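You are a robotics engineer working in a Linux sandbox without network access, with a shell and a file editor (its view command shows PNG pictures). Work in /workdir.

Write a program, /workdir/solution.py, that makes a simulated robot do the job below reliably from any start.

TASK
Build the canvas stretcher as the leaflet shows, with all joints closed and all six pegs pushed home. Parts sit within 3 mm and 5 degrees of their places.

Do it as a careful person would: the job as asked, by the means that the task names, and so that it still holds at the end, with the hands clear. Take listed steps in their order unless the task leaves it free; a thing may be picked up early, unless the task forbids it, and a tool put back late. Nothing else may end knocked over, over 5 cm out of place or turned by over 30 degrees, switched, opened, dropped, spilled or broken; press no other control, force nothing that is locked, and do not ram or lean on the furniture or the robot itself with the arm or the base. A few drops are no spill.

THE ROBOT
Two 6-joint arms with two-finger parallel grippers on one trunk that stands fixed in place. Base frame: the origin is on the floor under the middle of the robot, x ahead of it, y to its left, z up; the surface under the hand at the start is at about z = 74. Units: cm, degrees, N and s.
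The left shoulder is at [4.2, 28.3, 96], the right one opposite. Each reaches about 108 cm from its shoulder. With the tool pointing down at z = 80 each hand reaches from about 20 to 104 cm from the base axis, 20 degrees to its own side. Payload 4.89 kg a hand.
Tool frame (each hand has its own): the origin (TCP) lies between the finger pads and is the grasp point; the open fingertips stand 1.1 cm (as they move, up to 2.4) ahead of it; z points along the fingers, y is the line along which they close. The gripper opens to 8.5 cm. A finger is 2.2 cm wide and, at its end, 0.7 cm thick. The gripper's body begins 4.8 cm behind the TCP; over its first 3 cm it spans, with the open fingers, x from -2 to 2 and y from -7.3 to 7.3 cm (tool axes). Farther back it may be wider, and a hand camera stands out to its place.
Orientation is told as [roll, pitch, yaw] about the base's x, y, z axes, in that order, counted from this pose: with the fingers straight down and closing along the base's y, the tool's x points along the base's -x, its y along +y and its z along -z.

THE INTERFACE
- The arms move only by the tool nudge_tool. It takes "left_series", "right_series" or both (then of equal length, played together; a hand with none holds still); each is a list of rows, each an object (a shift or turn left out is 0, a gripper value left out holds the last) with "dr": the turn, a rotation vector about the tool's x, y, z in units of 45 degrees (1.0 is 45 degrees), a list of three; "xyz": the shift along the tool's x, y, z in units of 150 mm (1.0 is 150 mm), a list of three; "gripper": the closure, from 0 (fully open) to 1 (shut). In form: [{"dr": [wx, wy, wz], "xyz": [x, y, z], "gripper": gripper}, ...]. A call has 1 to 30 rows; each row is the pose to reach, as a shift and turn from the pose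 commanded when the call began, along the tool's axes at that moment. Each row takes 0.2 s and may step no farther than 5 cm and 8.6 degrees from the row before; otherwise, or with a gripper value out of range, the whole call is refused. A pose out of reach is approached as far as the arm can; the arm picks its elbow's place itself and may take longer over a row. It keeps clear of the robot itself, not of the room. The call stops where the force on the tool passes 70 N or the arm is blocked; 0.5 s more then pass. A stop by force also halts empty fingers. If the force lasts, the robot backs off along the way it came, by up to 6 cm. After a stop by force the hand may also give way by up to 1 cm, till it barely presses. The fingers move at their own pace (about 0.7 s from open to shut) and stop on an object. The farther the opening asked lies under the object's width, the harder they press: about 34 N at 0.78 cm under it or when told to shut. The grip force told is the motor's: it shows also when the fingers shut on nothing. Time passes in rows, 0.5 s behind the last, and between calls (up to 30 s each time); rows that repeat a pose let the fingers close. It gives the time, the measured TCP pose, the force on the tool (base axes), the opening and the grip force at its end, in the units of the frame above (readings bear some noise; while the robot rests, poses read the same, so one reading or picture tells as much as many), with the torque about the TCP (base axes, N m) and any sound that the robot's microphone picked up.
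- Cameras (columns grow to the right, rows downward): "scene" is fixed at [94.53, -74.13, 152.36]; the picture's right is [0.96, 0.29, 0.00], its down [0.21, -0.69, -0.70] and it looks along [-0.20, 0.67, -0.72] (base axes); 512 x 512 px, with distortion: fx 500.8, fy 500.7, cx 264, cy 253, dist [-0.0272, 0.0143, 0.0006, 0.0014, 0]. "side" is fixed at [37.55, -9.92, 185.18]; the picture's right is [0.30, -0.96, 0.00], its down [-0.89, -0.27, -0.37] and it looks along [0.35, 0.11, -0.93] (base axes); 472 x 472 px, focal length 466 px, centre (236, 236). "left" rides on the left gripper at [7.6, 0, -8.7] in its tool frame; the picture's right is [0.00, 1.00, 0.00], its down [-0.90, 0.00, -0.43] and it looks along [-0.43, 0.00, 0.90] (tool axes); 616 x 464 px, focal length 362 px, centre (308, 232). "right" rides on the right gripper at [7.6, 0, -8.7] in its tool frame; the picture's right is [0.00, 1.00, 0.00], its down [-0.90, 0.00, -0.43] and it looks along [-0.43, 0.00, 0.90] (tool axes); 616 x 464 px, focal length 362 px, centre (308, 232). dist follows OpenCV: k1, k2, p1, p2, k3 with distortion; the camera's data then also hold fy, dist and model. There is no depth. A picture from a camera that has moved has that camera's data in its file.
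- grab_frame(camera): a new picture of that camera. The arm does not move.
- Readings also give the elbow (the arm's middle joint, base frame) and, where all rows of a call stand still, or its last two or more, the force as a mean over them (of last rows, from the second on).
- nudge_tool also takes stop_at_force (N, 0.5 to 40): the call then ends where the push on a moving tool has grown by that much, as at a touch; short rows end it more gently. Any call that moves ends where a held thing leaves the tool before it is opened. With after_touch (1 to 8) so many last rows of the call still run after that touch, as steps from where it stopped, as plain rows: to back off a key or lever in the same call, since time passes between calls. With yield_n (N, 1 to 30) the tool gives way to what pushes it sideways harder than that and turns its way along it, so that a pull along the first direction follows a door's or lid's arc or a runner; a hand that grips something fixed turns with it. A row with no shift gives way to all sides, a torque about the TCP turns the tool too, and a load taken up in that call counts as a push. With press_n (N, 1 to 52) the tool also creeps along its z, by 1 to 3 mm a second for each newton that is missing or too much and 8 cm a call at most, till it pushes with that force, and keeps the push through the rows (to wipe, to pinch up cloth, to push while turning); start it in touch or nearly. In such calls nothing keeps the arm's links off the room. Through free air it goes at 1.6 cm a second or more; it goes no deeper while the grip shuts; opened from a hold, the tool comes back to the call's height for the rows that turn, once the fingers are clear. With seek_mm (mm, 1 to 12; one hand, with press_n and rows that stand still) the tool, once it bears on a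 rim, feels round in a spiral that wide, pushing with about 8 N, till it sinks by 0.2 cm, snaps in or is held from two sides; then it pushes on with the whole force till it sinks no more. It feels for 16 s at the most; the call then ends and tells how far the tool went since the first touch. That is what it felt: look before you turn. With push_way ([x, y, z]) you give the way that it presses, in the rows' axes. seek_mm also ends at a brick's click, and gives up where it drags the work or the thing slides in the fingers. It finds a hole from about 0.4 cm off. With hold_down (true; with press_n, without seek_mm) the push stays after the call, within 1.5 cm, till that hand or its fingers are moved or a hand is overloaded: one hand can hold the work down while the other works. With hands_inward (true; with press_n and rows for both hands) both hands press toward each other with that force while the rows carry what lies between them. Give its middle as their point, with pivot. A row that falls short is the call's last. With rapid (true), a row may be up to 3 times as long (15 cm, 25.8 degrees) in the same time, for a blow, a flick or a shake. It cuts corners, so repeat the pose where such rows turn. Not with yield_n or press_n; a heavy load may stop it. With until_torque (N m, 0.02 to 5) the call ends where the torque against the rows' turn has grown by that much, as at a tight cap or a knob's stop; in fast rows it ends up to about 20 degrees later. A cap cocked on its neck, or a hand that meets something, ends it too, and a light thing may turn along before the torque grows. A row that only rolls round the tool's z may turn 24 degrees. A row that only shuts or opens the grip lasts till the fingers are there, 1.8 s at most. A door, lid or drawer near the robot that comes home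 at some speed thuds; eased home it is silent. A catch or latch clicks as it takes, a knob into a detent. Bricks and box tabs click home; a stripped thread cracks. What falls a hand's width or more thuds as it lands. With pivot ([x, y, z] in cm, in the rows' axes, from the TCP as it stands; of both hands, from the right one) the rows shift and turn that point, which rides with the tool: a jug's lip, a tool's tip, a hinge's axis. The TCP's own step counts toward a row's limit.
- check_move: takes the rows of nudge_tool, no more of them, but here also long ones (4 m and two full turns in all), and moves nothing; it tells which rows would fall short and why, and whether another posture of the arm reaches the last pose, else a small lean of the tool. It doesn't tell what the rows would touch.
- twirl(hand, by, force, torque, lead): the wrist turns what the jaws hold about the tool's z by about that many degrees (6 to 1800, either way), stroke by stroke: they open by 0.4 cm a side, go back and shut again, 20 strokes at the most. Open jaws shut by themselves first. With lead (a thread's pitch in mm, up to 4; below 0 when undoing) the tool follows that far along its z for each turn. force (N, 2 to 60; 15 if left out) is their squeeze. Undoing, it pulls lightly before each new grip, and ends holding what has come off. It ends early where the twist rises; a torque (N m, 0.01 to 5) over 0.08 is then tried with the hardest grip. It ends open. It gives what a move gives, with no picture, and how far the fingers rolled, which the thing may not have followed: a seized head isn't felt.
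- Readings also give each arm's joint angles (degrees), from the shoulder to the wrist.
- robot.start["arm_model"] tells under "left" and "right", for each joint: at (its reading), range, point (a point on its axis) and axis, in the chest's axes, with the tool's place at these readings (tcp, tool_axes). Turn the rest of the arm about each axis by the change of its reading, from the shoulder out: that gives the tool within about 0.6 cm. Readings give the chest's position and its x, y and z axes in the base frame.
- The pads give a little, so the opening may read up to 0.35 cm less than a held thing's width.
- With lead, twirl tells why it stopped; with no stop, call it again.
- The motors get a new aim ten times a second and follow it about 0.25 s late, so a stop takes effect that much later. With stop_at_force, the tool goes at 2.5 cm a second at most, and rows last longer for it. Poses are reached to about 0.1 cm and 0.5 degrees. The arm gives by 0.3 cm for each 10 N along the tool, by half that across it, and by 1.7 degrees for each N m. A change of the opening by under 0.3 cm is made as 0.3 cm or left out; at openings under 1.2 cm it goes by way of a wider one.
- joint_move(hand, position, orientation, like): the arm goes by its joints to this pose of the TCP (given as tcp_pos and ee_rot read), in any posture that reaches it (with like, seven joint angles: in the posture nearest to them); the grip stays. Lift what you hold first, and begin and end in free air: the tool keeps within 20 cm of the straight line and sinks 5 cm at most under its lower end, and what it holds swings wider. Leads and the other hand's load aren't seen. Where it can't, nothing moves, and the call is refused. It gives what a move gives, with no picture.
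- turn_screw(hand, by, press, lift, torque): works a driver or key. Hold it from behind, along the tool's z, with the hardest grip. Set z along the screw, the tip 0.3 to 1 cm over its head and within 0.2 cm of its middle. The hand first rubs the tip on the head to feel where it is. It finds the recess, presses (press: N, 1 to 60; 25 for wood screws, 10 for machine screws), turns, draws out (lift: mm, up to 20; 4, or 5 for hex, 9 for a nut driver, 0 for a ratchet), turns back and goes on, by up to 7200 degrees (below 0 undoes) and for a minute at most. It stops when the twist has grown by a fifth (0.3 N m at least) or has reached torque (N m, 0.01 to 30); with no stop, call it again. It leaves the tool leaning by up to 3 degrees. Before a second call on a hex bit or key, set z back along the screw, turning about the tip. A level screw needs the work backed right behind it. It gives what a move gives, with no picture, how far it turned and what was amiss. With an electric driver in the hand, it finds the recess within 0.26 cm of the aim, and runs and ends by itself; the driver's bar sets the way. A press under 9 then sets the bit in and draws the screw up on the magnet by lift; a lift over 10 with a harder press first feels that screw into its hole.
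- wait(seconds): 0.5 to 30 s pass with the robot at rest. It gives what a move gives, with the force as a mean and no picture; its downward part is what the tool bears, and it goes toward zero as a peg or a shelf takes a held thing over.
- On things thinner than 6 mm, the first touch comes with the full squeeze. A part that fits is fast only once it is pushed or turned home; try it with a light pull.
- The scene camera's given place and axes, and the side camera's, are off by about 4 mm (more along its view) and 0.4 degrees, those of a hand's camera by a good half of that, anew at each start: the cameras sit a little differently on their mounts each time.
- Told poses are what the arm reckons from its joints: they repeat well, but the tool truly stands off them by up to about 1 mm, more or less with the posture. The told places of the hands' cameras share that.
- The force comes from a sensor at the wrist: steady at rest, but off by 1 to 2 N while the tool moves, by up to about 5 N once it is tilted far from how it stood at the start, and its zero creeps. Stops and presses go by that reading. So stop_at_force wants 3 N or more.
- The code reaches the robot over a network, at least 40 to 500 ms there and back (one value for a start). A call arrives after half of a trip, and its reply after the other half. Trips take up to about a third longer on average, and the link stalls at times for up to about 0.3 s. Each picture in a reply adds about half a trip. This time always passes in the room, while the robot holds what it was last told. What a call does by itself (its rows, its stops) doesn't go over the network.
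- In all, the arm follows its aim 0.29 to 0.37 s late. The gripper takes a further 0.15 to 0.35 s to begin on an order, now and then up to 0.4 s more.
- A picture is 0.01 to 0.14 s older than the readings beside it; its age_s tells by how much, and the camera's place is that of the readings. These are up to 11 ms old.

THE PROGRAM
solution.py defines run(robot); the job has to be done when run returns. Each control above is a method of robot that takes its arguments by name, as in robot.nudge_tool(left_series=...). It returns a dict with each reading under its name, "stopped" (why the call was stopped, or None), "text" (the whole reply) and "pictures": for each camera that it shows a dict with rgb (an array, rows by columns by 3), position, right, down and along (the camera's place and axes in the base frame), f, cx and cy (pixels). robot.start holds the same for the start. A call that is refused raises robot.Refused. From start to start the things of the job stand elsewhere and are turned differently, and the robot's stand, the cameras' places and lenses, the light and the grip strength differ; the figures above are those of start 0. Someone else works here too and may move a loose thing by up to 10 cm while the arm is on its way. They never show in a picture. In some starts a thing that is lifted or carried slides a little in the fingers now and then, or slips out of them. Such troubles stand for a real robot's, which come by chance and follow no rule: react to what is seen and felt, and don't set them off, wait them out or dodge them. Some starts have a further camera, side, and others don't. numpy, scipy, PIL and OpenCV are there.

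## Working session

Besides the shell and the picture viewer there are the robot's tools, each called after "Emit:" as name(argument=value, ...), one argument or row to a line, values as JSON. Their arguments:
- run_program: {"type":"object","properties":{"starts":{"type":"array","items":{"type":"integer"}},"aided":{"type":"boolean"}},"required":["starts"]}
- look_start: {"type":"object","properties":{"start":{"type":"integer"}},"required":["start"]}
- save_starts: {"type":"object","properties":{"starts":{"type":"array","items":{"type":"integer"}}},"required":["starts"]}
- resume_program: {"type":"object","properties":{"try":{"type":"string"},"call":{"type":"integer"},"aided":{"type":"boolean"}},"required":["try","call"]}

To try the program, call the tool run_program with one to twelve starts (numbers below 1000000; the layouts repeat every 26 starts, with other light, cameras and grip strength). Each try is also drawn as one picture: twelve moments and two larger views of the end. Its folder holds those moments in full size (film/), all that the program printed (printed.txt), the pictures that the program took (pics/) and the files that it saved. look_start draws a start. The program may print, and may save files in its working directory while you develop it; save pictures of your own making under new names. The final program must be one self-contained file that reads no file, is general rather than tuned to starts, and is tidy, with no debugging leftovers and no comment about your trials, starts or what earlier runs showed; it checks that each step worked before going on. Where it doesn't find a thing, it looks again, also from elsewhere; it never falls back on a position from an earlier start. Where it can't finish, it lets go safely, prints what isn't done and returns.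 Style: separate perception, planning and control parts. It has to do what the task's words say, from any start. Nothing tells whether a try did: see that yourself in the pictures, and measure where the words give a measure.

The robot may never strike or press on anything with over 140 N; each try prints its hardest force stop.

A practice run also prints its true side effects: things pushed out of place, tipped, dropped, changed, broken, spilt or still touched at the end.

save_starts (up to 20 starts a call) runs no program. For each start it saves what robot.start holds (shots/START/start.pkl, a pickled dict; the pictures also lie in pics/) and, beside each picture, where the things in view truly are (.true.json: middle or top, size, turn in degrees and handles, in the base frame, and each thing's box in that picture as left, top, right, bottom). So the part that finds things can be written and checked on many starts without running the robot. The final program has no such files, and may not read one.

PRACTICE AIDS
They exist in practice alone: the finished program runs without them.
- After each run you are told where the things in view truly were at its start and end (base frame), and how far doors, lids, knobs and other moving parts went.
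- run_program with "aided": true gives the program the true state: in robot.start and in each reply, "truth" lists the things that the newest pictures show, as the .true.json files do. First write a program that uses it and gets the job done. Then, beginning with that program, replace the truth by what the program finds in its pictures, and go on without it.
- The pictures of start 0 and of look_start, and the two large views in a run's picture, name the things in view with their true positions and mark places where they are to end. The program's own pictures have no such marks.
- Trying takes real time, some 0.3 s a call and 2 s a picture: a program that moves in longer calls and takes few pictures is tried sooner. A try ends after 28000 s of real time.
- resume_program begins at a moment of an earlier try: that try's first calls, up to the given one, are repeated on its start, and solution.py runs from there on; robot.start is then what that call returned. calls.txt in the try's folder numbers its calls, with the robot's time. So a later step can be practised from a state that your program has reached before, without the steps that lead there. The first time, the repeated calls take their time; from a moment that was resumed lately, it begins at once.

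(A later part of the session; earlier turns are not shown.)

```bash
cd /workdir; cat src/80_job.py
```

```text
# ======================================================================================
# Control: the steps of the leaflet
# ======================================================================================

ANYWHERE = (0, -1.5, 1.5, -3, 3, -4.5, 4.5, -6, 6)


class Job:
    """Looks at how far the work has come, does the next step, and starts over after any trouble."""

    def __init__(self, robot):
        self.worker = Worker(robot)
        self.pressed = set()
        self.tight, self.shoves = False, 0
        self.mishaps = []

    @property
    def scene(self):
        return self.worker.scene

    @property
    def planner(self):
        return self.worker.planner

    @property
    def outward(self):
        """The sign of the site's x that leads away from the robot."""
        return 1 if self.scene.site[:3, 0] @ self.scene.rack.middle > 0 else -1

    def run(self):
        """Works until nothing is left to do; the longer there is no headway, the more the plans vary."""
        worker = self.worker
        worker.set_up()
        stale, best, idle, setbacks = True, -1, 0, 0
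        while idle < 45 and setbacks < 12:
            idle += 1
            try:
                if stale:
                    worker.survey()
                    stale = False
                if not self.next_step():
                    return
                score = Progress(self.scene).score() + len(self.pressed)
                if score > best:
                    best, idle, setbacks = score, 0, 0
            except FAULTS as trouble:
                print(f"Looking again: {trouble}")
                stale, setbacks = True, setbacks + 1
                worker.recover()
            self.planner.variety = float(np.clip(max(setbacks - 1, (idle - 12) / 3), 0, 3))
        raise Trouble("the work makes no headway")

    def left_to_do(self):
        if self.scene is None or not self.scene.bars:
            return "everything"
        state = Progress(self.scene)
        steps = [(len(state.shorts) < 3, f"{3 - len(state.shorts)} short bars to join"),
                 (not state.second_within(0.5, 0.25), "the second long bar to join"),
                 (len(self.pressed) < 6, f"{6 - len(self.pressed)} pegs to push home")]
        return ", ".join(step for due, step in steps if due) or "the last check"

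    def next_step(self):
        """Does the step that is due. False when none is left."""
        state = Progress(self.scene)
        uppermost = max(self.scene.bars, key=lambda bar: bar.middle[2])
        if uppermost.middle[2] > BAR_Z + 0.3:
            self.park(uppermost)
        elif not self.tidy_pegs(state.loose_pegs()):
            if self.tight and state.second_within(0.5, 0.3):
                return self.next_peg(state)
            self.next_bar(state)
        return True

    # ---- things that cannot be taken as they lie

    def attempt(self, way, thing):
        """Tries a way of handling a thing. Where that ends in trouble, the thing's place is kept in mind."""
        self.mishaps.append(thing.middle)
        done = way(thing)
        self.mishaps.pop()
        return done

    def is_stubborn(self, thing):
        return sum(np.linalg.norm(thing.middle - place) < 1.5 for place in self.mishaps) > 1

    def nudge(self, thing):
        """Moves a thing a little way along with the fingertips."""
        planner, length = self.planner, 3.0 if thing.shape is PEG else 6.0
        strokes = (planner.stroke(arm, thing, planner.open_ways(arm, thing), length) for arm in self.worker.arms)
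        stroke = next(filter(None, strokes), None)
        if stroke is None:
            return False
        self.mishaps = [thing.middle]
        self.worker.draw_along(stroke)
        self.worker.survey()
        return True

    def clear_round(self, thing):
        """Moves away a loose bar that lies close to a thing."""
        body = carry(thing.pose, body_points(thing.shape))
        near = sorted((room(body, [bar], 4.0), i) for i, bar in enumerate(self.scene.bars)
                      if bar is not thing and not self.scene.is_joined(bar))
        return any(self.move_bar(bar, self.worker.arms, lambda: self.planner.bar_places(bar, shunned=thing))
                   for bar in (self.scene.bars[i] for gap, i in near if gap < 4.0))

    # ---- bars

    def move_bar(self, bar, arms, goals):
        def plan():
            if self.scene.is_joined(bar):
                raise Trouble(f"a {bar.shape.name} is joined to another and cannot be lifted")
            free = [(cost, goal) for cost, goal in goals() if self.planner.fits(bar, goal)]
            options = (self.planner.transfer(arm, bar, bar_grasps(bar, ANYWHERE), free) for arm in arms)
            return next((option for option in options if option), None)
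        if self.is_stubborn(bar) and not self.scene.is_joined(bar) and self.nudge(bar):
            return True
        return self.attempt(lambda thing: self.worker.relocate(thing, plan), bar)

    def park(self, bar):
        """Moves a bar out of the building zone, or else takes a step toward getting hold of it."""
        moved = self.move_bar(bar, self.worker.arms, lambda: self.planner.bar_places(bar))
        if not (moved or self.clear_round(bar) or self.nudge(bar)):
            raise Trouble(f"a {bar.shape.name} is in the way and cannot be moved")

    def bring(self, bar, goal):
        """Carries a bar to a pose, or one stage nearer to where the building hand can take it."""
        worker = self.worker
        if self.move_bar(bar, [worker.builder], lambda: [(0.0, goal), (0.0, goal @ flat_pose(0, 0, 0, 180))]):
            return
        if not self.move_bar(bar, worker.arms[::-1], lambda: self.planner.bar_places(bar, worker.builder)):
            self.park(bar)

    def next_bar(self, state):
        scene, site, out = self.scene, self.scene.site, self.outward
        if state.second_within(0.6, ENTRY - 0.3):
            return self.join_second()
        slot = next((slot for slot in (out, 0, -out) if slot not in state.shorts), None)
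        offset = -out * MORTISE_PITCH / 2 if slot == out and -out not in state.shorts else 0.0
        seat = site @ flat_pose(offset, BAR_WIDTH / 2 + 0.03, BAR_Z)
        off = to_twist(inverse(seat) @ state.frame)
        seated = is_flat(state.first) and abs(off[0]) < 1.0 and abs(off[1]) + 0.1 * abs(off[5]) < 0.25

        if slot is None:
            due, staged = state.second, state.frame @ flat_pose(0, 2 * TENON_HOLE + ENTRY + 1.5, 0)
        else:
            staged = state.slot_pose(slot, ENTRY + 1.5)
            due = min(state.loose_shorts, key=lambda bar: np.linalg.norm(bar.middle - staged[:3, 3]))
        for bar in state.loose_shorts + [state.second]:
            in_zone = scene.on_site(carry(bar.pose, bar.shape.corners))[:, 1].min() < BUILDING_ZONE
            if in_zone and not (seated and bar is due) and not scene.is_joined(bar):
                return self.park(bar)
        if not seated:
            return self.seat_first(state, seat)
        if any(state.gap(joined) > 0.3 and self.close_gap(state, joined) for joined in state.shorts):
            return
        ready = state.second_within(2.0, ENTRY + 3.0) if slot is None else near_pose(due, staged, 2.0, 8)
        if not ready:
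            return self.bring(due, staged)
        return self.join_second() if slot is None else self.join_short(due, slot)

    def slide(self, bar, offsets, goal):
        """Plans a grip for sliding a bar along the board."""
        return self.planner.transfer(self.worker.builder, bar, bar_grasps(bar, offsets), [(0.0, goal)], sliding=True)

    def seat_first(self, state, seat):
        """Lays the first long bar, with any short bars that are in it, against the rack."""
        worker, arm, bar = self.worker, self.worker.builder, state.first
        beside = seat @ flat_pose(0, 3.0, 0)
        if not state.shorts and not near_pose(bar, beside, 4.0, 10):
            return self.bring(bar, beside)
        worker.inspect(arm, bar, heading(state.frame[:3, 0]) - 90)
        with contextlib.suppress(Trouble):
            worker.refit([arm.view()], self.scene.rack)
        state = Progress(self.scene)
        bar.pose = state.frame
        seat = self.scene.site @ flat_pose(self.scene.on_site(seat[:3, 3])[0], BAR_WIDTH / 2 + 0.03, BAR_Z)
        transfer = self.slide(bar, (0, -4, 4, -6.5, 6.5, -9, 9, -11.5, 11.5, -13, 13), seat)
        if transfer is None and 0 in state.shorts:
            middle = state.shorts[0]
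            transfer = self.slide(middle, (0, -3, 3), seat @ inverse(state.frame) @ middle.pose)
        if transfer is None:
            transfer = self.slide(bar, (0, -4, 4, -6.5, 6.5, -9, 9), seat @ flat_pose(0, 3.0, 0))
        if transfer is None:
            raise Trouble("the first long bar cannot be slid to the rack")
        worker.take(transfer)
        riders = [(thing, inverse(transfer.thing.pose) @ thing.pose) for thing in [bar, *state.shorts.values()]]
        tool = transfer.goal @ inverse(worker.held)
        along = (tool[:3, 3] - arm.aim[:3, 3]) @ seat[:3, 0]
        if state.shorts and abs(along) > 1.0:
            # A dragged short bar trails askew in its mortise; going too far and back sets it square.
            arm.feel(shifted(tool, 0.3 * np.sign(along) * seat[:3, 0]), 10, 0.2)
        arm.feel(tool, 10, 0.2)
        worker.release()
        base = transfer.thing.pose
        for thing, place in riders:
            thing.pose = base @ place
        self.review()

    def review(self):
        """Looks at the work from above and updates the bars that are part of it."""
        worker, state = self.worker, Progress(self.scene)
        yaw = heading(state.frame[:3, 0])
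        views = [worker.look(worker.builder, carry(state.frame, (0, 7, 0)), 29, yaw + 90, -8)]
        if state.shorts:
            views.append(worker.look(worker.builder, carry(state.frame, (0, 16, 0)), 29, yaw - 90, -8))
        bars = [state.first, *state.shorts.values()] + ([state.second] if state.second_within(3.0, 8.0) else [])
        worker.refit(views, self.scene.rack, *bars)
        worker.refit(views, *bars, reaches=(0.2, 0.1))
        worker.expect(*views)
        return Progress(self.scene)

    def line_up(self, bar, partner, wanted):
        """Steers the held bar, by pictures, to the pose that `wanted()` gives."""
        worker, arm = self.worker, self.worker.builder
        for _ in range(5):
            bar.pose = arm.pose @ worker.held
            view = arm.view()
            shown = [bar, partner] if self.scene.in_sight([partner], view) else [bar]
            worker.refit([view], *shown, reaches=(0.3, 0.15, 0.1), spread=ONLY_SHIFTED * (1, 1, 1, 1, 1, 0.5))
            worker.held = inverse(arm.pose) @ bar.pose
            error = to_twist(inverse(wanted()) @ bar.pose)
            across, along = (error[1], error[0]) if bar.shape is SHORT else error[:2]
            across += np.radians(error[5]) * TENON_TIP * (bar.shape is SHORT)
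            if abs(across) < 0.035 and abs(along) < 0.12 and abs(error[5]) < 0.25:
                return
            if arm.feel(wanted() @ inverse(bar.pose) @ arm.aim, 6, 0.15):
                raise Trouble(f"a {bar.shape.name} met something while being lined up")

    def grip_short(self, state, bar, slot):
        """Plans a grip on a short bar from which the hand's camera sees its tenon go into a mortise."""
        toward = -state.frame[:3, 1]
        bar.pose = facing(bar, toward)
        grasps = [grasp for grasp in bar_grasps(bar, (6.5, 5.5)) if grasp.tool[:3, 0] @ toward > 0]
        return self.planner.transfer(self.worker.builder, bar, grasps, [(0.0, state.slot_pose(slot))], sliding=True)

    def close_gap(self, state, slot):
        """Pushes a short bar that stands out of its mortise back in. False if there is no way."""
        bar = state.shorts[slot]
        if self.grip_short(state, bar, slot):
            self.join_short(bar, slot)
            return True
        stroke = self.planner.stroke(self.worker.builder, bar, [-state.frame[:3, 1]], state.gap(slot))
        if stroke is not None:
            self.worker.draw_along(stroke)
            self.review()
        return stroke is not None

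    def join_short(self, bar, slot):
        """Pushes a short bar's tenon into a mortise of the first long bar."""
        worker, arm, state = self.worker, self.worker.builder, Progress(self.scene)
        first, toward = state.first, -state.frame[:3, 1]
        view = worker.look(arm, carry(state.slot_pose(slot), (3, 0, 0)), 23, heading(toward) + 180, -8)
        worker.refit([view], bar, first, reaches=COARSE)
        worker.expect(view)
        state = Progress(self.scene)
        transfer = self.grip_short(state, bar, slot)
        if transfer is None:
            raise Trouble("a short bar cannot be gripped before its mortise")
        worker.take(transfer)
        if slot not in state.shorts:
            self.line_up(bar, first, lambda: Progress(self.scene).slot_pose(slot, ENTRY + 0.35))
        home = Progress(self.scene).slot_pose(slot, -0.04)
        arm.feel(shifted(arm.aim, ((home[:3, 3] - bar.middle) @ toward) * toward), 6, 0.08)
        worker.release()
        view = worker.look(arm, carry(state.slot_pose(slot), (3, 0, 0)), 23, heading(toward) + 180, -8)
        worker.refit([view], bar, first, reaches=COARSE)
        worker.expect(view)

    def join_second(self):
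        """Sets the three free tenons in line and pushes the second long bar onto them."""
        worker, arm = self.worker, self.worker.builder
        state = self.review()
        if not state.second_within(0.6, ENTRY - 0.3):
            across, far = state.tips()[:, 0], self.outward
            if abs(across[1 + far]) > 0.15 and self.swing_short(state, far, -across[1 + far]):
                return
            for slot in (0, -far):
                off = across[1 + far] - across[1 + slot]
                if abs(off) > 0.1 and self.swing_short(state, slot, off):
                    return
        bar, middle, frame = state.second, state.shorts[0], state.frame
        bar.pose, middle.pose = facing(bar, frame[:3, 0]), facing(middle, frame[:3, 1])
        home = frame @ flat_pose(0, 2 * TENON_HOLE, 0)
        out = self.outward
        grasps = [g for g in bar_grasps(bar, (-4 * out, -5 * out)) if g.tool[:3, 0] @ frame[:3, 0] * out > 0]
        grasps += [g._replace(cost=g.cost + 2) for g in bar_grasps(bar, (4 * out, 5 * out))
                   if g.tool[:3, 0] @ frame[:3, 0] * out < 0]
        transfer = self.planner.transfer(arm, bar, grasps, [(0.0, home)], sliding=True)
        if transfer is None:
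            raise Trouble("the second long bar cannot be gripped before the tenons")
        worker.take(transfer)
        if not state.second_within(0.6, ENTRY - 0.3):
            across, along = (state.tips() - state.tips()[1]).T
            offset = flat_pose((across.max() + across.min()) / 2, BAR_WIDTH / 2 + 0.4 + along.max(), 0)
            self.line_up(bar, middle, lambda: make_pose(carry(middle.pose, (TENON_TIP, 0, 0)), frame[:3, :3]) @ offset)
            if arm.feel(shifted(arm.aim, -(1.3 + along.max()) * frame[:3, 1]), 5, 0.06):
                worker.release()
                raise Trouble("the second long bar did not go onto the tenons")
        bar.pose = arm.pose @ worker.held
        arm.feel(shifted(arm.aim, (home[:3, 3] - 0.3 * frame[:3, 1] - bar.middle) * (1, 1, 0)), 6, 0.06)
        worker.release()
        self.shoves += 1
        self.tight = self.review().second_within(0.5, 0.12 if self.shoves < 3 else 0.25)

    def swing_short(self, state, slot, by):
        """Swings a short bar in its mortise so that its free tip moves across."""
        worker, arm, bar = self.worker, self.worker.builder, state.shorts[slot]
        bar.pose = facing(bar, state.frame[:3, 1])
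        root = make_pose((-TENON_HOLE, 0, 0))
        goal = bar.pose @ root @ flat_pose(0, 0, 0, -np.degrees(by / (TENON_HOLE + TENON_TIP))) @ inverse(root)
        transfer = self.slide(bar, (5.5, 4, 2), goal)
        if transfer is None:
            return False
        worker.take(transfer)
        arm.feel(goal @ inverse(bar.pose) @ arm.aim, 8, 0.05)
        worker.release()
        return True

    # ---- pegs

    def upright_goals(self, hole, depth):
        return [(0.0, flat_pose(*(hole - depth * UP), yaw)) for yaw in range(0, 360, 15)]

    def plan_peg(self, peg, holes):
        """A transfer of a peg, standing or lying, into one of the holes."""
        lean = slope(peg.pose[:3, 2])
        if lean > 110:
            return None
        grasps, depth = (head_grasps(peg), 1.3) if lean < 70 else (raising_grasps(peg), 0.75)
        goals = [(np.linalg.norm(hole - peg.middle) / 30, pose) for hole in holes for _, pose in self.upright_goals(hole, depth)]
        return self.planner.transfer(self.worker.builder, peg, list(grasps), goals)

    def tidy_pegs(self, loose):
        """Stands a loose peg in the rack, or takes a step toward that. False if nothing can be done."""
        def rank(peg):
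            free = room(peg.middle[None], self.scene.things(peg))
            return 4 * (slope(peg.pose[:3, 2]) > 20) - free + 3 * self.planner.whim()

        pegs = sorted(loose, key=rank)
        ways = (self.stow_peg, self.make_room, self.lay_out_peg, self.nudge, self.clear_round)
        options = [(self.nudge, peg) for peg in pegs if self.is_stubborn(peg)] + list(itertools.product(ways, pegs))
        return any(self.attempt(way, peg) for way, peg in options)

    def free_holes(self, peg):
        rack = self.scene.rack
        return [hole for hole in rack.holes if room(hole[None] + UP, self.scene.things(peg, rack)) > 0.9]

    def stow_peg(self, peg):
        return self.set_peg(peg, self.scene.rack, self.free_holes(peg))

    def make_room(self, peg):
        """Moves a peg within the rack, where only its hole can be reached with a loose peg."""
        scene = self.scene
        for hole, free in itertools.product(scene.rack.holes, self.free_holes(peg)):
            tenant = scene.peg_in(hole)
            if tenant is not None:
                pose, tenant.pose = tenant.pose, shifted(tenant.pose, free - hole)
                helps, tenant.pose = self.plan_peg(peg, [hole]), pose
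                if helps and self.set_peg(tenant, scene.rack, [free]):
                    return True
        return False

    def set_peg(self, peg, host, holes):
        worker = self.worker
        transfer = self.plan_peg(peg, holes)
        if transfer is None:
            return False
        worker.inspect(transfer.arm, peg, tool_yaw(transfer.grasp.tool))
        if any(self.scene.peg_in(hole) is peg for hole in holes):
            return True
        transfer = self.plan_peg(peg, holes)
        if transfer is None:
            return False
        worker.take(transfer)
        self.insert_peg(transfer, host)
        return True

    def insert_peg(self, transfer, host):
        """Guides the held peg's tip into a hole and lets go of it there."""
        worker, (arm, peg, _, goal) = self.worker, transfer
        index = int(np.argmin(np.linalg.norm(host.holes - goal[:3, 3], axis=1)))
        depth = host.holes[index][2] - goal[2, 3]
        for aside in (0.0, 0.0, 0.2, -0.2):
            worker.lift_to(goal)
            view = arm.view()
            peg.pose = arm.pose @ worker.held
            worker.refit_together(view, host, [] if host.shape is RACK else self.scene.solids(host, self.scene.rack))
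            peg.pose = fit_held_peg(peg, view).pose
            worker.held = inverse(arm.pose) @ peg.pose
            hole = host.holes[index] + aside * level(tool_yaw(arm.pose))
            righting = Rotation.align_vectors([UP], [peg.pose[:3, 2]])[0].as_matrix()
            goal = make_pose(hole - depth * UP, righting @ peg.pose[:3, :3])
            tool = goal @ inverse(worker.held)
            if arm.feel(shifted(tool, (depth + 0.6) * UP), 6, 0.4):
                raise Trouble("a peg met something above its hole")
            arm.settle(shifted(tool, (depth + 0.4) * UP), worker.held[:3, 3], 0.02)
            arm.feel(tool, 8, 0.08)
            if hole[2] - (arm.pose @ worker.held)[2, 3] > 0.4:
                worker.release()
                peg.pose = peg_pose(host.holes[index] + PEG_HEAD / 2 * UP, UP)
                return
        raise Trouble("a peg does not go into its hole")

    def lay_out_peg(self, peg):
        """Moves a peg to an open place from which it can be stood in the rack."""
        def plan():
            lean, builder = slope(peg.pose[:3, 2]), self.worker.builder
            if lean < 70:
                grasps = list(head_grasps(peg))
                goals = [(cost, flat_pose(*point, yaw)) for cost, point in self.planner.peg_places(builder, peg)
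                         for yaw in (0, 120, 240)]
            elif lean < 110:
                grasps, goals = list(lifting_grasps(peg)), self.planner.lying_places(builder, peg)
            else:
                grasps = list(shank_grasps(peg))
                goals = [(cost, pose) for cost, lying in self.planner.lying_places(builder, peg) for pose in toppling_poses(lying)]
            options = (self.planner.transfer(arm, peg, grasps, goals) for arm in self.worker.arms)
            return next((option for option in options if option), None)
        return self.worker.relocate(peg, plan)

    def next_peg(self, state):
        """Sets or presses the next peg of the frame. False when all six are home."""
        scene = self.scene
        for name, bar, hole in state.peg_holes():
            peg = scene.peg_in(hole)
            if peg is None:
                self.pressed.discard(name)
                spare = sorted(filter(None, map(scene.peg_in, scene.rack.holes)),
                               key=lambda p: np.linalg.norm(p.middle - hole) + 5 * self.planner.whim())
                if not any(self.set_peg(p, bar, [hole]) for p in spare):
                    raise Trouble("no peg can be brought to the next hole")
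                return True
            if name not in self.pressed:
                self.press_peg(name, bar, peg)
                return True
        if not self.review().second_within(0.5, 0.25):
            raise Trouble("the joints are not seen to be closed")
        return False

    def press_peg(self, name, bar, peg):
        """Presses a peg home with the shut fingertips."""
        worker, arm = self.worker, self.worker.builder
        hole = min(bar.holes, key=lambda hole: np.linalg.norm(hole - peg.middle))
        options = []
        for yaw, tilt in itertools.product(range(0, 360, 15), (0, -12, 12, -24, 24, -36, 36)):
            axes = tool_pose((0, 0, 0), yaw, tilt)[:3, :3]
            tool = by_fingertips(hole + PEG_HEAD * UP, axes, 0.0, -1.1 * np.sign(tilt and axes[2, 0]))
            cost = abs(tilt) / 6 + abs(arm.reach.roll(tool) - arm.reach.roll(arm.pose)) / 100
            if arm.reach.reaches(shifted(tool, 4 * UP)):
                options.append((cost + self.planner.hand_cost(arm, tool, (0.0,), [peg]), tool))
        cost, tool = min(options, key=lambda option: option[0], default=(np.inf, None))
        if cost == np.inf:
            raise Trouble("a peg cannot be reached to press it")
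        worker.travel(arm, shifted(tool, 2.0 * UP), opening=0.0)
        arm.grip(0.0)
        arm.settle(shifted(tool, 2.0 * UP), (0, 0, 2.4), 0.05)
        if not arm.feel(shifted(tool, -0.7 * UP), 5, 0.15):
            raise Trouble("no peg is felt where one was set")
        proud = arm.press(48)[2, 3] - tool[2, 3]
        arm.move(shifted(arm.aim, 3.5 * UP), stride=0.8)
        if proud > 0.2:
            self.tight = False
            raise Trouble(f"a peg still stands {proud:.1f} cm proud")
        self.pressed.add(name)


def run(robot):
    job = Job(robot)
    try:
        job.run()
        print("The stretcher is built: all joints are closed and all six pegs are home.")
    except FAULTS as fault:
        print(f"Stopped: {fault}. Not done: {job.left_to_do()}.")
        job.worker.recover()
    job.worker.withdraw()
```

```bash
cd /workdir; cat src/50_planner.py
```

```text
# ======================================================================================
# Planning: grasps, places and viewpoints
# ======================================================================================

Grasp = namedtuple("Grasp", "cost tool held opening width")
Transfer = namedtuple("Transfer", "arm thing grasp goal")
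Stroke = namedtuple("Stroke", "arm start way opening")

OPEN = 8.5
BUILDING_ZONE = 31.5


@functools.lru_cache(maxsize=None)
def hand_points(opening):
    """Points on the fingers, the gripper's body and the camera, in the tool frame."""
    boxes = [((-half, half), (side * y0, side * y1), (z0, z1), step) for side in (-1, 1)
             for (half, y0, y1, z0, z1), step in zip(finger_boxes(opening), (0.4, 0.55, 0.8, 0.8, 1.3, 1.3))]
    boxes += [((-3.5, 3.5), (-3.5, 3.5), (-20, -10), 1.8), ((-5.3, -3), (-2.5, 2.5), (-12, -8.3), 1.3),
              ((5, 8.4), (-2.5, 2.5), (-10.4, -8.0), 1.2), ((6, 9.8), (-2.5, 2.5), (-12.5, -10.2), 1.3)]
    points = []
    for *spans, step in boxes:
        grids = [np.linspace(a, b, int(np.ceil(abs(b - a) / step)) + 1) for a, b in spans]
        box = np.stack(np.meshgrid(*grids, indexing="ij"), -1)
        skin = np.ones(box.shape[:3], bool)
        skin[1:-1, 1:-1, 1:-1] = False
        points.append(box[skin])
    return np.concatenate(points)


def body_points(shape):
    return np.r_[shape.corners, shape.edges[::2, 0]]


def room(points, things, enough=3.0):
    """The least distance from the points to the things, counted up to `enough`."""
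    if len(points):
        columns = np.ascontiguousarray(points.T)
        low, high = columns.min(1), columns.max(1)
        for thing in things:
            least, most = thing.bounds
            if (least - high).max() < enough and (low - most).max() < enough:
                enough = min(enough, thing.distance(points).min())
    return enough


def by_fingertips(point, axes, width, corner=0.0):
    """The tool pose that brings the fingertips' middle, or a place `corner` along their x, to a point."""
    return make_pose(point - axes @ (corner, 0, tip_reach(width)), axes)


def bar_grasps(bar, offsets):
    """Grasps across a bar, at offsets from its middle of which the first is preferred.

    A bar that leans sideways can also be taken with upright fingers, from edge to edge.
    """
    frames = [(bar.pose, BAR_WIDTH, 0.0)]
    if abs(bar.pose[2, 1]) > 0.15:
        frames.append((flat_pose(*bar.middle, heading(bar.pose[:3, 0])), BAR_WIDTH + 0.35, 6.0))
    for (frame, width, extra), offset, yaw, tilt, height, margin in itertools.product(
            frames, offsets, (0, 180), (0, -15, 15, -30, 30), (0.25, 0.6), (2.0, 1.0)):
        tips = np.array([offset, 0, height - BAR_THICK / 2 + 1.1 * abs(np.sin(np.radians(tilt)))])
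        grip = by_fingertips(tips, tool_pose((0, 0, 0), yaw, tilt)[:3, :3], width)
        cost = extra + 0.3 * abs(offset - offsets[0]) + abs(tilt) / 15 + 4 * height + 1.2 * (margin < 2)
        yield Grasp(cost, frame @ grip, inverse(grip), width + margin, width)


def peg_grasp(peg, cost, point, axes, corner, width):
    tool = by_fingertips(point, axes, width, corner)
    return [Grasp(cost + extra, tool, inverse(tool) @ peg.pose, width + margin, width)
            for margin, extra in ((1.6, 0.0), (0.8, 1.5))]


def head_grasps(peg):
    """Grasps of a peg's head from its top, with the fingers ending short of the shank."""
    for yaw, tilt in itertools.product(range(0, 360, 15), (0, -12, 12, -24, 24, -36, 36)):
        axes = peg.pose[:3, :3] @ tool_pose((0, 0, 0), yaw, tilt)[:3, :3]
        sunk = 1.1 * (1 - abs(tilt) / 45) * np.tan(np.radians(abs(tilt)))
        corner = np.sign(axes[:, 0] @ -peg.pose[:3, 2]) * (1.1 - sunk / np.sin(np.radians(abs(tilt)))) if tilt else 0.0
        point = carry(peg.pose, (0, 0, PEG_LENGTH - PEG_HEAD + 0.22 + sunk))
        yield from peg_grasp(peg, abs(tilt) / 10, point, axes, corner, 2 * PEG_RADIUS)


def raising_grasps(peg):
    """Slanted grasps of a lying peg's head, from which a quarter turn stands it upright."""
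    for tilt, cost in ((50, 0.0), (45, 0.5)):
        axes = tool_pose((0, 0, 0), heading(peg.pose[:3, 2]), tilt)[:3, :3]
        point = carry(peg.pose, (0, 0, PEG_LENGTH - 0.35)) - (PEG_RADIUS - 0.17) * UP
        yield from peg_grasp(peg, cost, point, axes, -1.1 * np.sign(axes[2, 0]), 2 * PEG_RADIUS)


def lifting_grasps(peg):
    """Grasps from above of a lying peg, across its head or its shank, or from end to end."""
    along = heading(peg.pose[:3, 2])
    for yaw, tilt, corner in itertools.product((0, 180, 90, -90), (0, -15, 15, -30, 30), (0, -0.65, 0.65)):
        endwise = yaw % 180 != 0
        axes = tool_pose((0, 0, 0), along + yaw, tilt)[:3, :3]
        point = peg.middle if endwise else carry(peg.pose, (0, 0, PEG_LENGTH - PEG_HEAD / 2))
        point = point + (0.17 - PEG_RADIUS + 1.1 * abs(axes[2, 0]) + corner * axes[2, 0]) * UP
        if point[2] < peg.middle[2] - 0.2:
            yield from peg_grasp(peg, abs(tilt) / 10 + abs(corner) + 3 * endwise, point, axes, corner,
                                 PEG_LENGTH if endwise else 2 * PEG_RADIUS)
        if not (endwise or tilt or corner):
            point = carry(peg.pose, (0, 0, 0.3)) - 0.5 * UP
            yield from peg_grasp(peg, 4.0, point, axes, 0.0, 2 * SHANK_RADIUS)


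def shank_grasps(peg):
    """Grasps from above of a peg that stands on its head."""
    for yaw, tilt in itertools.product(range(0, 360, 15), (0, -20, 20)):
        axes = tool_pose((0, 0, 0), yaw, tilt)[:3, :3]
        point = carry(peg.pose, (0, 0, 1.35 - 1.1 * abs(axes[2, 0])))
        yield from peg_grasp(peg, abs(tilt) / 10, point, axes, 0.0, 2 * SHANK_RADIUS)


def toppling_poses(lying):
    """A peg on the rim of its head, leaning so far that it will fall into a lying pose."""
    axis = -np.cos(np.radians(50)) * UP + np.sin(np.radians(50)) * lying[:3, 2]
    pose = peg_pose(Thing(PEG, lying).head + 0.16 * UP + 0.3 * lying[:3, 2], axis)
    return [pose @ flat_pose(0, 0, 0, spin) for spin in range(0, 360, 15)]


def rising_way(tool):
    """The way straight up, kept between the finger pads."""
    return unit(UP - tool[2, 1] * tool[:3, 1])


def tool_yaw(tool):
    return heading(tool[:3, 1]) - 90


def sighting(arm, point, distance, yaw, tilt=0.0, row=-8.0):
    """The tool pose whose camera has a point at a distance, `row` degrees below the picture's middle."""
    tool = tool_pose((0, 0, 0), yaw, tilt)
    spot = distance * np.array([0, np.sin(np.radians(row)), np.cos(np.radians(row))])
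    return shifted(tool, point - carry(tool @ arm.mount.told, spot))


def within_reach(arm, tool):
    """The pose, drawn into the arm's reach as far as it takes, and how far that is."""
    inward = level(heading(arm.reach.base - tool[:3, 3])) * np.sign(arm.reach.radius(tool[:3, 3]) - 50)
    for pull in range(0, 100):
        if arm.reach.spare(shifted(tool, pull * inward)) > 0.5:
            return shifted(tool, pull * inward), pull
    return tool, np.inf


def calibration_poses(arm, point):
    """Views of one point under many wrist turns and from several distances."""
    poses = []
    for roll, distance, row in ((-90, 25, -20), (-140, 19, -8), (-45, 19, -8), (0, 17, 5),
                                (45, 19, -8), (140, 19, -8), (90, 25, -20), (0, 28, 10)):
        yaw = tool_yaw(arm.reach.with_roll(point, -UP, roll))
        poses.append(within_reach(arm, sighting(arm, point, distance, yaw, 0, row))[0])
    return [pose for pose in poses if arm.reach.reaches(pose)]


class Planner:
    """Chooses grasps, places and viewpoints that the arms reach without touching anything else."""

    def __init__(self, scene):
        self.scene = scene
        self.variety = 0.0
        self.dice = np.random.default_rng(0)

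    def whim(self):
        """A random cost that makes plans differ from those that have failed."""
        return self.variety * self.dice.random()

    def trespass(self, points):
        """How far points reach into the space kept for the leaflet, or beyond the board's end."""
        x, y, z = self.scene.on_site(points).T
        leaflet = np.minimum(x - 20.0 - 0.45 * (z - TABLE_Z), np.minimum(y + 2, 104 - z))
        return max(0.0, leaflet.max(), y.max() - 88)

    def safe_height(self, *without):
        return 1.3 + max([RACK_Z + PEG_HEAD] + [thing.bounds[1][2] for thing in self.scene.things(*without)])

    def hand_cost(self, arm, tool, openings, without):
        """What speaks against having the hand at a pose; inf where it cannot be there."""
        if not arm.reach.reaches(tool):
            return np.inf
        points = carry(tool, np.concatenate([hand_points(round(opening, 1)) for opening in openings]))
        low = points[points[:, 2] < self.safe_height() + 1.0]
        if len(low) and min(low[:, 2].min() - TABLE_Z, self.scene.board.distance(low).min()) < 0.1:
            return np.inf
        free = room(low, self.scene.things(*without), 1.0)
        if free < 0.14:
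            return np.inf
        return (4 * (1 - free) + 3 * self.trespass(points) + max(0.0, 1.5 - arm.reach.spare(tool))
                + max(0.0, abs(arm.reach.roll(tool)) - 140) / 30)

    def standing_cost(self, arm, tool, openings, without):
        """The cost of coming down to a pose from above, and of having the hand there at these openings."""
        if not arm.reach.reaches(shifted(tool, 6 * UP)):
            return np.inf
        return self.hand_cost(arm, tool, openings, without)

    def fits(self, thing, pose):
        return room(carry(pose, body_points(thing.shape)), self.scene.things(thing), 1.0) > 0.3

    def usable(self, arm, thing, grasps, most=120):
        """The grasps that an arm can take, the best first."""
        found = []
        grasps = [grasp._replace(cost=grasp.cost + self.whim()) for grasp in grasps]
        for grasp in sorted(grasps, key=lambda g: g.cost):
            if len(found) >= most and grasp.cost > found[most - 1].cost:
                break
            cost = self.standing_cost(arm, grasp.tool, (grasp.opening, grasp.width), [thing])
            if cost < np.inf:
                cost += abs(arm.reach.roll(grasp.tool) - arm.reach.roll(arm.pose)) / 150
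                found = sorted(found + [grasp._replace(cost=grasp.cost + cost)], key=lambda g: g.cost)
        return found

    def transfer(self, arm, thing, grasps, goals, sliding=False):
        """The best pair of a grasp and one of the (cost, pose) goals, or None."""
        best, lowest = None, np.inf
        grasps, known = self.usable(arm, thing, grasps), {}
        for goal_cost, goal in sorted(((cost + self.whim(), goal) for cost, goal in goals), key=lambda goal: goal[0]):
            for grasp in grasps:
                if goal_cost + grasp.cost >= lowest:
                    break
                tool = goal @ inverse(grasp.held)
                key = (grasp.opening, *np.round(100 * tool[:3]).flat)
                if key not in known:
                    known[key] = self.standing_cost(arm, tool, (grasp.opening, grasp.width), [thing])
                if goal_cost + grasp.cost + known[key] >= lowest:
                    continue
                turning = abs(arm.reach.roll(tool) - arm.reach.roll(grasp.tool))
                cost = goal_cost + grasp.cost + known[key] + turning / 100
                if sliding and cost < lowest:
                    way = arm.reach.between(grasp.tool, tool, 1.5, 10.0)
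                    cost += max(self.hand_cost(arm, pose, (grasp.width,), [thing]) for pose in way)
                    cost += np.inf if turning > 120 else 0
                if cost < lowest:
                    best, lowest = Transfer(arm, thing, grasp, goal), cost
        return best

    def bar_places(self, bar, taker=None, shunned=None):
        """Free places for a bar as (cost, pose): where `taker` gets it, or out of the building zone."""
        places, others = [], self.scene.things(bar)
        for x, y, yaw in itertools.product(range(-12, 13, 3), range(8, 70, 2), (0, 45, 90, 135)):
            pose = self.scene.site @ flat_pose(x, y, BAR_Z, yaw)
            across, along, _ = self.scene.on_site(carry(pose, bar.shape.corners)).T
            if across.max() > 17 or across.min() < -20 or along.max() > 78:
                continue
            if taker is None and along.min() < BUILDING_ZONE + 1:
                continue
            if taker is not None and taker.reach.spare(tool_pose(pose[:3, 3] + 8 * UP, 0)) < 1.5:
                continue
            body = carry(pose, body_points(bar.shape))
            free = room(body, others)
            if free > 1.2 and (shunned is None or room(body, [shunned], 5.0) > 4.5):
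                cost = 1.5 * (3 - free) + np.linalg.norm(pose[:3, 3] - bar.middle) / 20 + max(0.0, -across.min() - 15) / 3
                cost += y / 10 if taker is None else 0
                places += [(cost, pose), (cost, pose @ flat_pose(0, 0, 0, 180))]
        return places

    def peg_places(self, arm, peg):
        """Open places on the board as (cost, point), well within an arm's reach."""
        places, others = [], self.scene.things(peg)
        for x, y in itertools.product(range(-9, 10, 3), range(5, 68, 3)):
            point = carry(self.scene.site, (x, y, BOARD_Z))
            free = room(point[None] + UP, others, 6.0)
            if free > 2.8 and arm.reach.spare(tool_pose(point + 10 * UP, 0)) > 1 and np.linalg.norm(point - peg.middle) > 2:
                places.append((6 - free + abs(x) / 6 + np.linalg.norm(point - peg.middle) / 25, point))
        return sorted(places, key=lambda place: place[0])[:25]

    def lying_places(self, arm, peg):
        """Poses in which a peg lies in the open so that the arm can raise it, as (cost, pose)."""
        places = []
        for (cost, point), yaw in itertools.product(self.peg_places(arm, peg), (-110, -80, -55, 55, 80, 110)):
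            lying = Thing(PEG, peg_pose(point + PEG_RADIUS * UP, -level(heading(point - arm.reach.base) + yaw)))
            raising = min(self.standing_cost(arm, grasp.tool, (grasp.opening,), [peg]) + grasp.cost
                          for grasp in raising_grasps(lying))
            if raising < np.inf:
                places.append((cost + raising, lying.pose))
        return sorted(places, key=lambda place: place[0])[:40]

    def open_ways(self, arm, thing):
        """Level directions that lead a thing toward open space within an arm's reach, the best first."""
        scene, options = self.scene, []
        body = carry(thing.pose, body_points(thing.shape))
        walls = scene.things(thing) + [scene.board] * bool(thing.middle[2] < BOARD_Z + 0.55)
        limit = max(14.0, abs(scene.on_site(thing.middle)[0]) + (1 if thing.shape is PEG else -1))

        def stretch(point):
            return max(0.0, -arm.reach.spare(tool_pose(point + 8 * UP, 0)))

        for yaw in range(0, 360, 15 if thing.shape is PEG else 180):
            along = level(heading(thing.pose[:3, 1]) + yaw)
            ahead = thing.middle + 5 * along
            free = [room(body + step * along, walls) for step in (1.5, 3.0, 4.5)]
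            if abs(scene.on_site(ahead)[0]) < limit and free[0] > -0.2 and stretch(ahead) < stretch(thing.middle) + 2:
                options.append((self.whim() + stretch(ahead) / 2 - 2 * np.mean(free), along))
        return [along for _, along in sorted(options, key=lambda option: option[0])]

    def stroke(self, arm, thing, ways, length):
        """A stroke of the fingertips that moves a thing by a length along one of the ways, or None.

        The fingertips push from behind the thing, or, where they cannot get there, bear on its top.
        They are spread for a bar's side, and shut for its end or for a peg.
        """
        is_peg = thing.shape is PEG
        moved = [thing] + [peg for peg in self.scene.pegs if np.linalg.norm(peg.middle - thing.middle) < 2.5]
        body, centre = carry(thing.pose, body_points(thing.shape)), thing.head if is_peg else thing.middle
        for on_top, along in itertools.product((False, True), ways):
            if on_top and is_peg and abs(along @ thing.pose[:3, 2]) > 0.5:
                continue
            broadside = not is_peg and abs(along @ thing.pose[:3, 0]) < 0.5
            opening, spins, aside = (5.0, (0, 180), 2.0) if broadside else (0.0, (0, 180, 90, -90), 0.5)
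            gap = 0.0 if on_top else 1.7 - ((body - centre) @ along).min()
            height = thing.bounds[1][2] - 0.4 if on_top else max(thing.bounds[0][2], thing.middle[2] - 0.8) + 0.2
            way = (length + 1.1 * (not on_top)) * along
            for tilt, spin, side in itertools.product((0, -20, 20, -33, 33), spins, (0, -aside, aside)):
                axes = tool_pose((0, 0, 0), heading(along) + spin, tilt)[:3, :3]
                point = centre * (1, 1, 0) - gap * along + side * cross(UP, along) + height * UP
                start = by_fingertips(point, axes, opening, -1.1 * np.sign(tilt and axes[2, 0]))
                checks = [(start, moved * on_top), (shifted(start, way / 2), moved), (shifted(start, way), moved)]
                if all(self.standing_cost(arm, pose, (opening,), without) < np.inf for pose, without in checks):
                    return Stroke(arm, start, way, opening)
        return None

    def viewpoint(self, arm, point, distance, yaw, row=-8.0, avoid=None):
        """The reachable pose nearest to the wanted sighting of a point, or None.

        With `avoid`, a camera place, the point is to be seen from quite another side.
        """
        options = []
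        for turned, tilt, lower, farther in itertools.product(
                range(-180, 180, 30), (0, -15, 15, -30, 30), (0, 10), (0, 5)):
            tool = sighting(arm, point, distance + farther, yaw + turned, tilt, row + lower)
            cost = abs(turned) / 60 + abs(tilt) / 8 + lower / 5 + farther / 4
            if avoid is not None:
                apart = unit(carry(tool, arm.mount.told[:3, 3]) - point) @ unit(avoid - point)
                cost += max(0.0, 35 - np.degrees(np.arccos(np.clip(apart, -1, 1)))) / 2
            options.append((cost, tool))
        best, lowest, floor = None, np.inf, self.safe_height()
        for cost, tool in sorted(options, key=lambda option: option[0]):
            if cost >= lowest:
                break
            points = carry(tool, hand_points(OPEN))
            if arm.reach.reaches(tool) and points[:, 2].min() > floor:
                cost += 3 * self.trespass(points)
                if cost < lowest:
                    best, lowest = tool, cost
        return best

    def survey_poses(self, builder, helper):
        """Views from high above that cover the board twice over, as (arm, pose)."""
        site, views = self.scene.site, []
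        for y, way in ((-3, -90), (11, -90), (24, -90), (37, -90), (14, 90), (30, 90), (42, 90), (54, 90), (66, 90), (58, -90)):
            point = carry(site, (0, y, BAR_Z)) + self.variety * self.dice.uniform(-1, 0, 3)
            yaw = heading(site[:3, 0]) + way
            options = [(arm, *within_reach(arm, sighting(arm, point, 35, yaw, 0, -12))) for arm in (builder, helper)]
            arm, pose, _ = min(options, key=lambda option: option[2] + 3 * (option[0] is helper))
            if arm.reach.reaches(pose):
                views.append((arm, pose))
        return sorted(views, key=lambda view: view[0] is builder)

    def resting_pose(self, arm):
        """A pose drawn back toward the shoulder, as far from the board's middle as the room allows."""
        poses = [arm.reach.with_roll(arm.reach.base + 31 * level(arm.first_heading + more) + 14 * UP, -UP, 0.0)
                 for more in arm.reach.side * np.arange(0, 26, 5)]
        roomy = [pose for pose in poses if -25 < self.scene.on_site(pose[:3, 3])[1] < 78]
        return (roomy or poses[:1])[-1]
```

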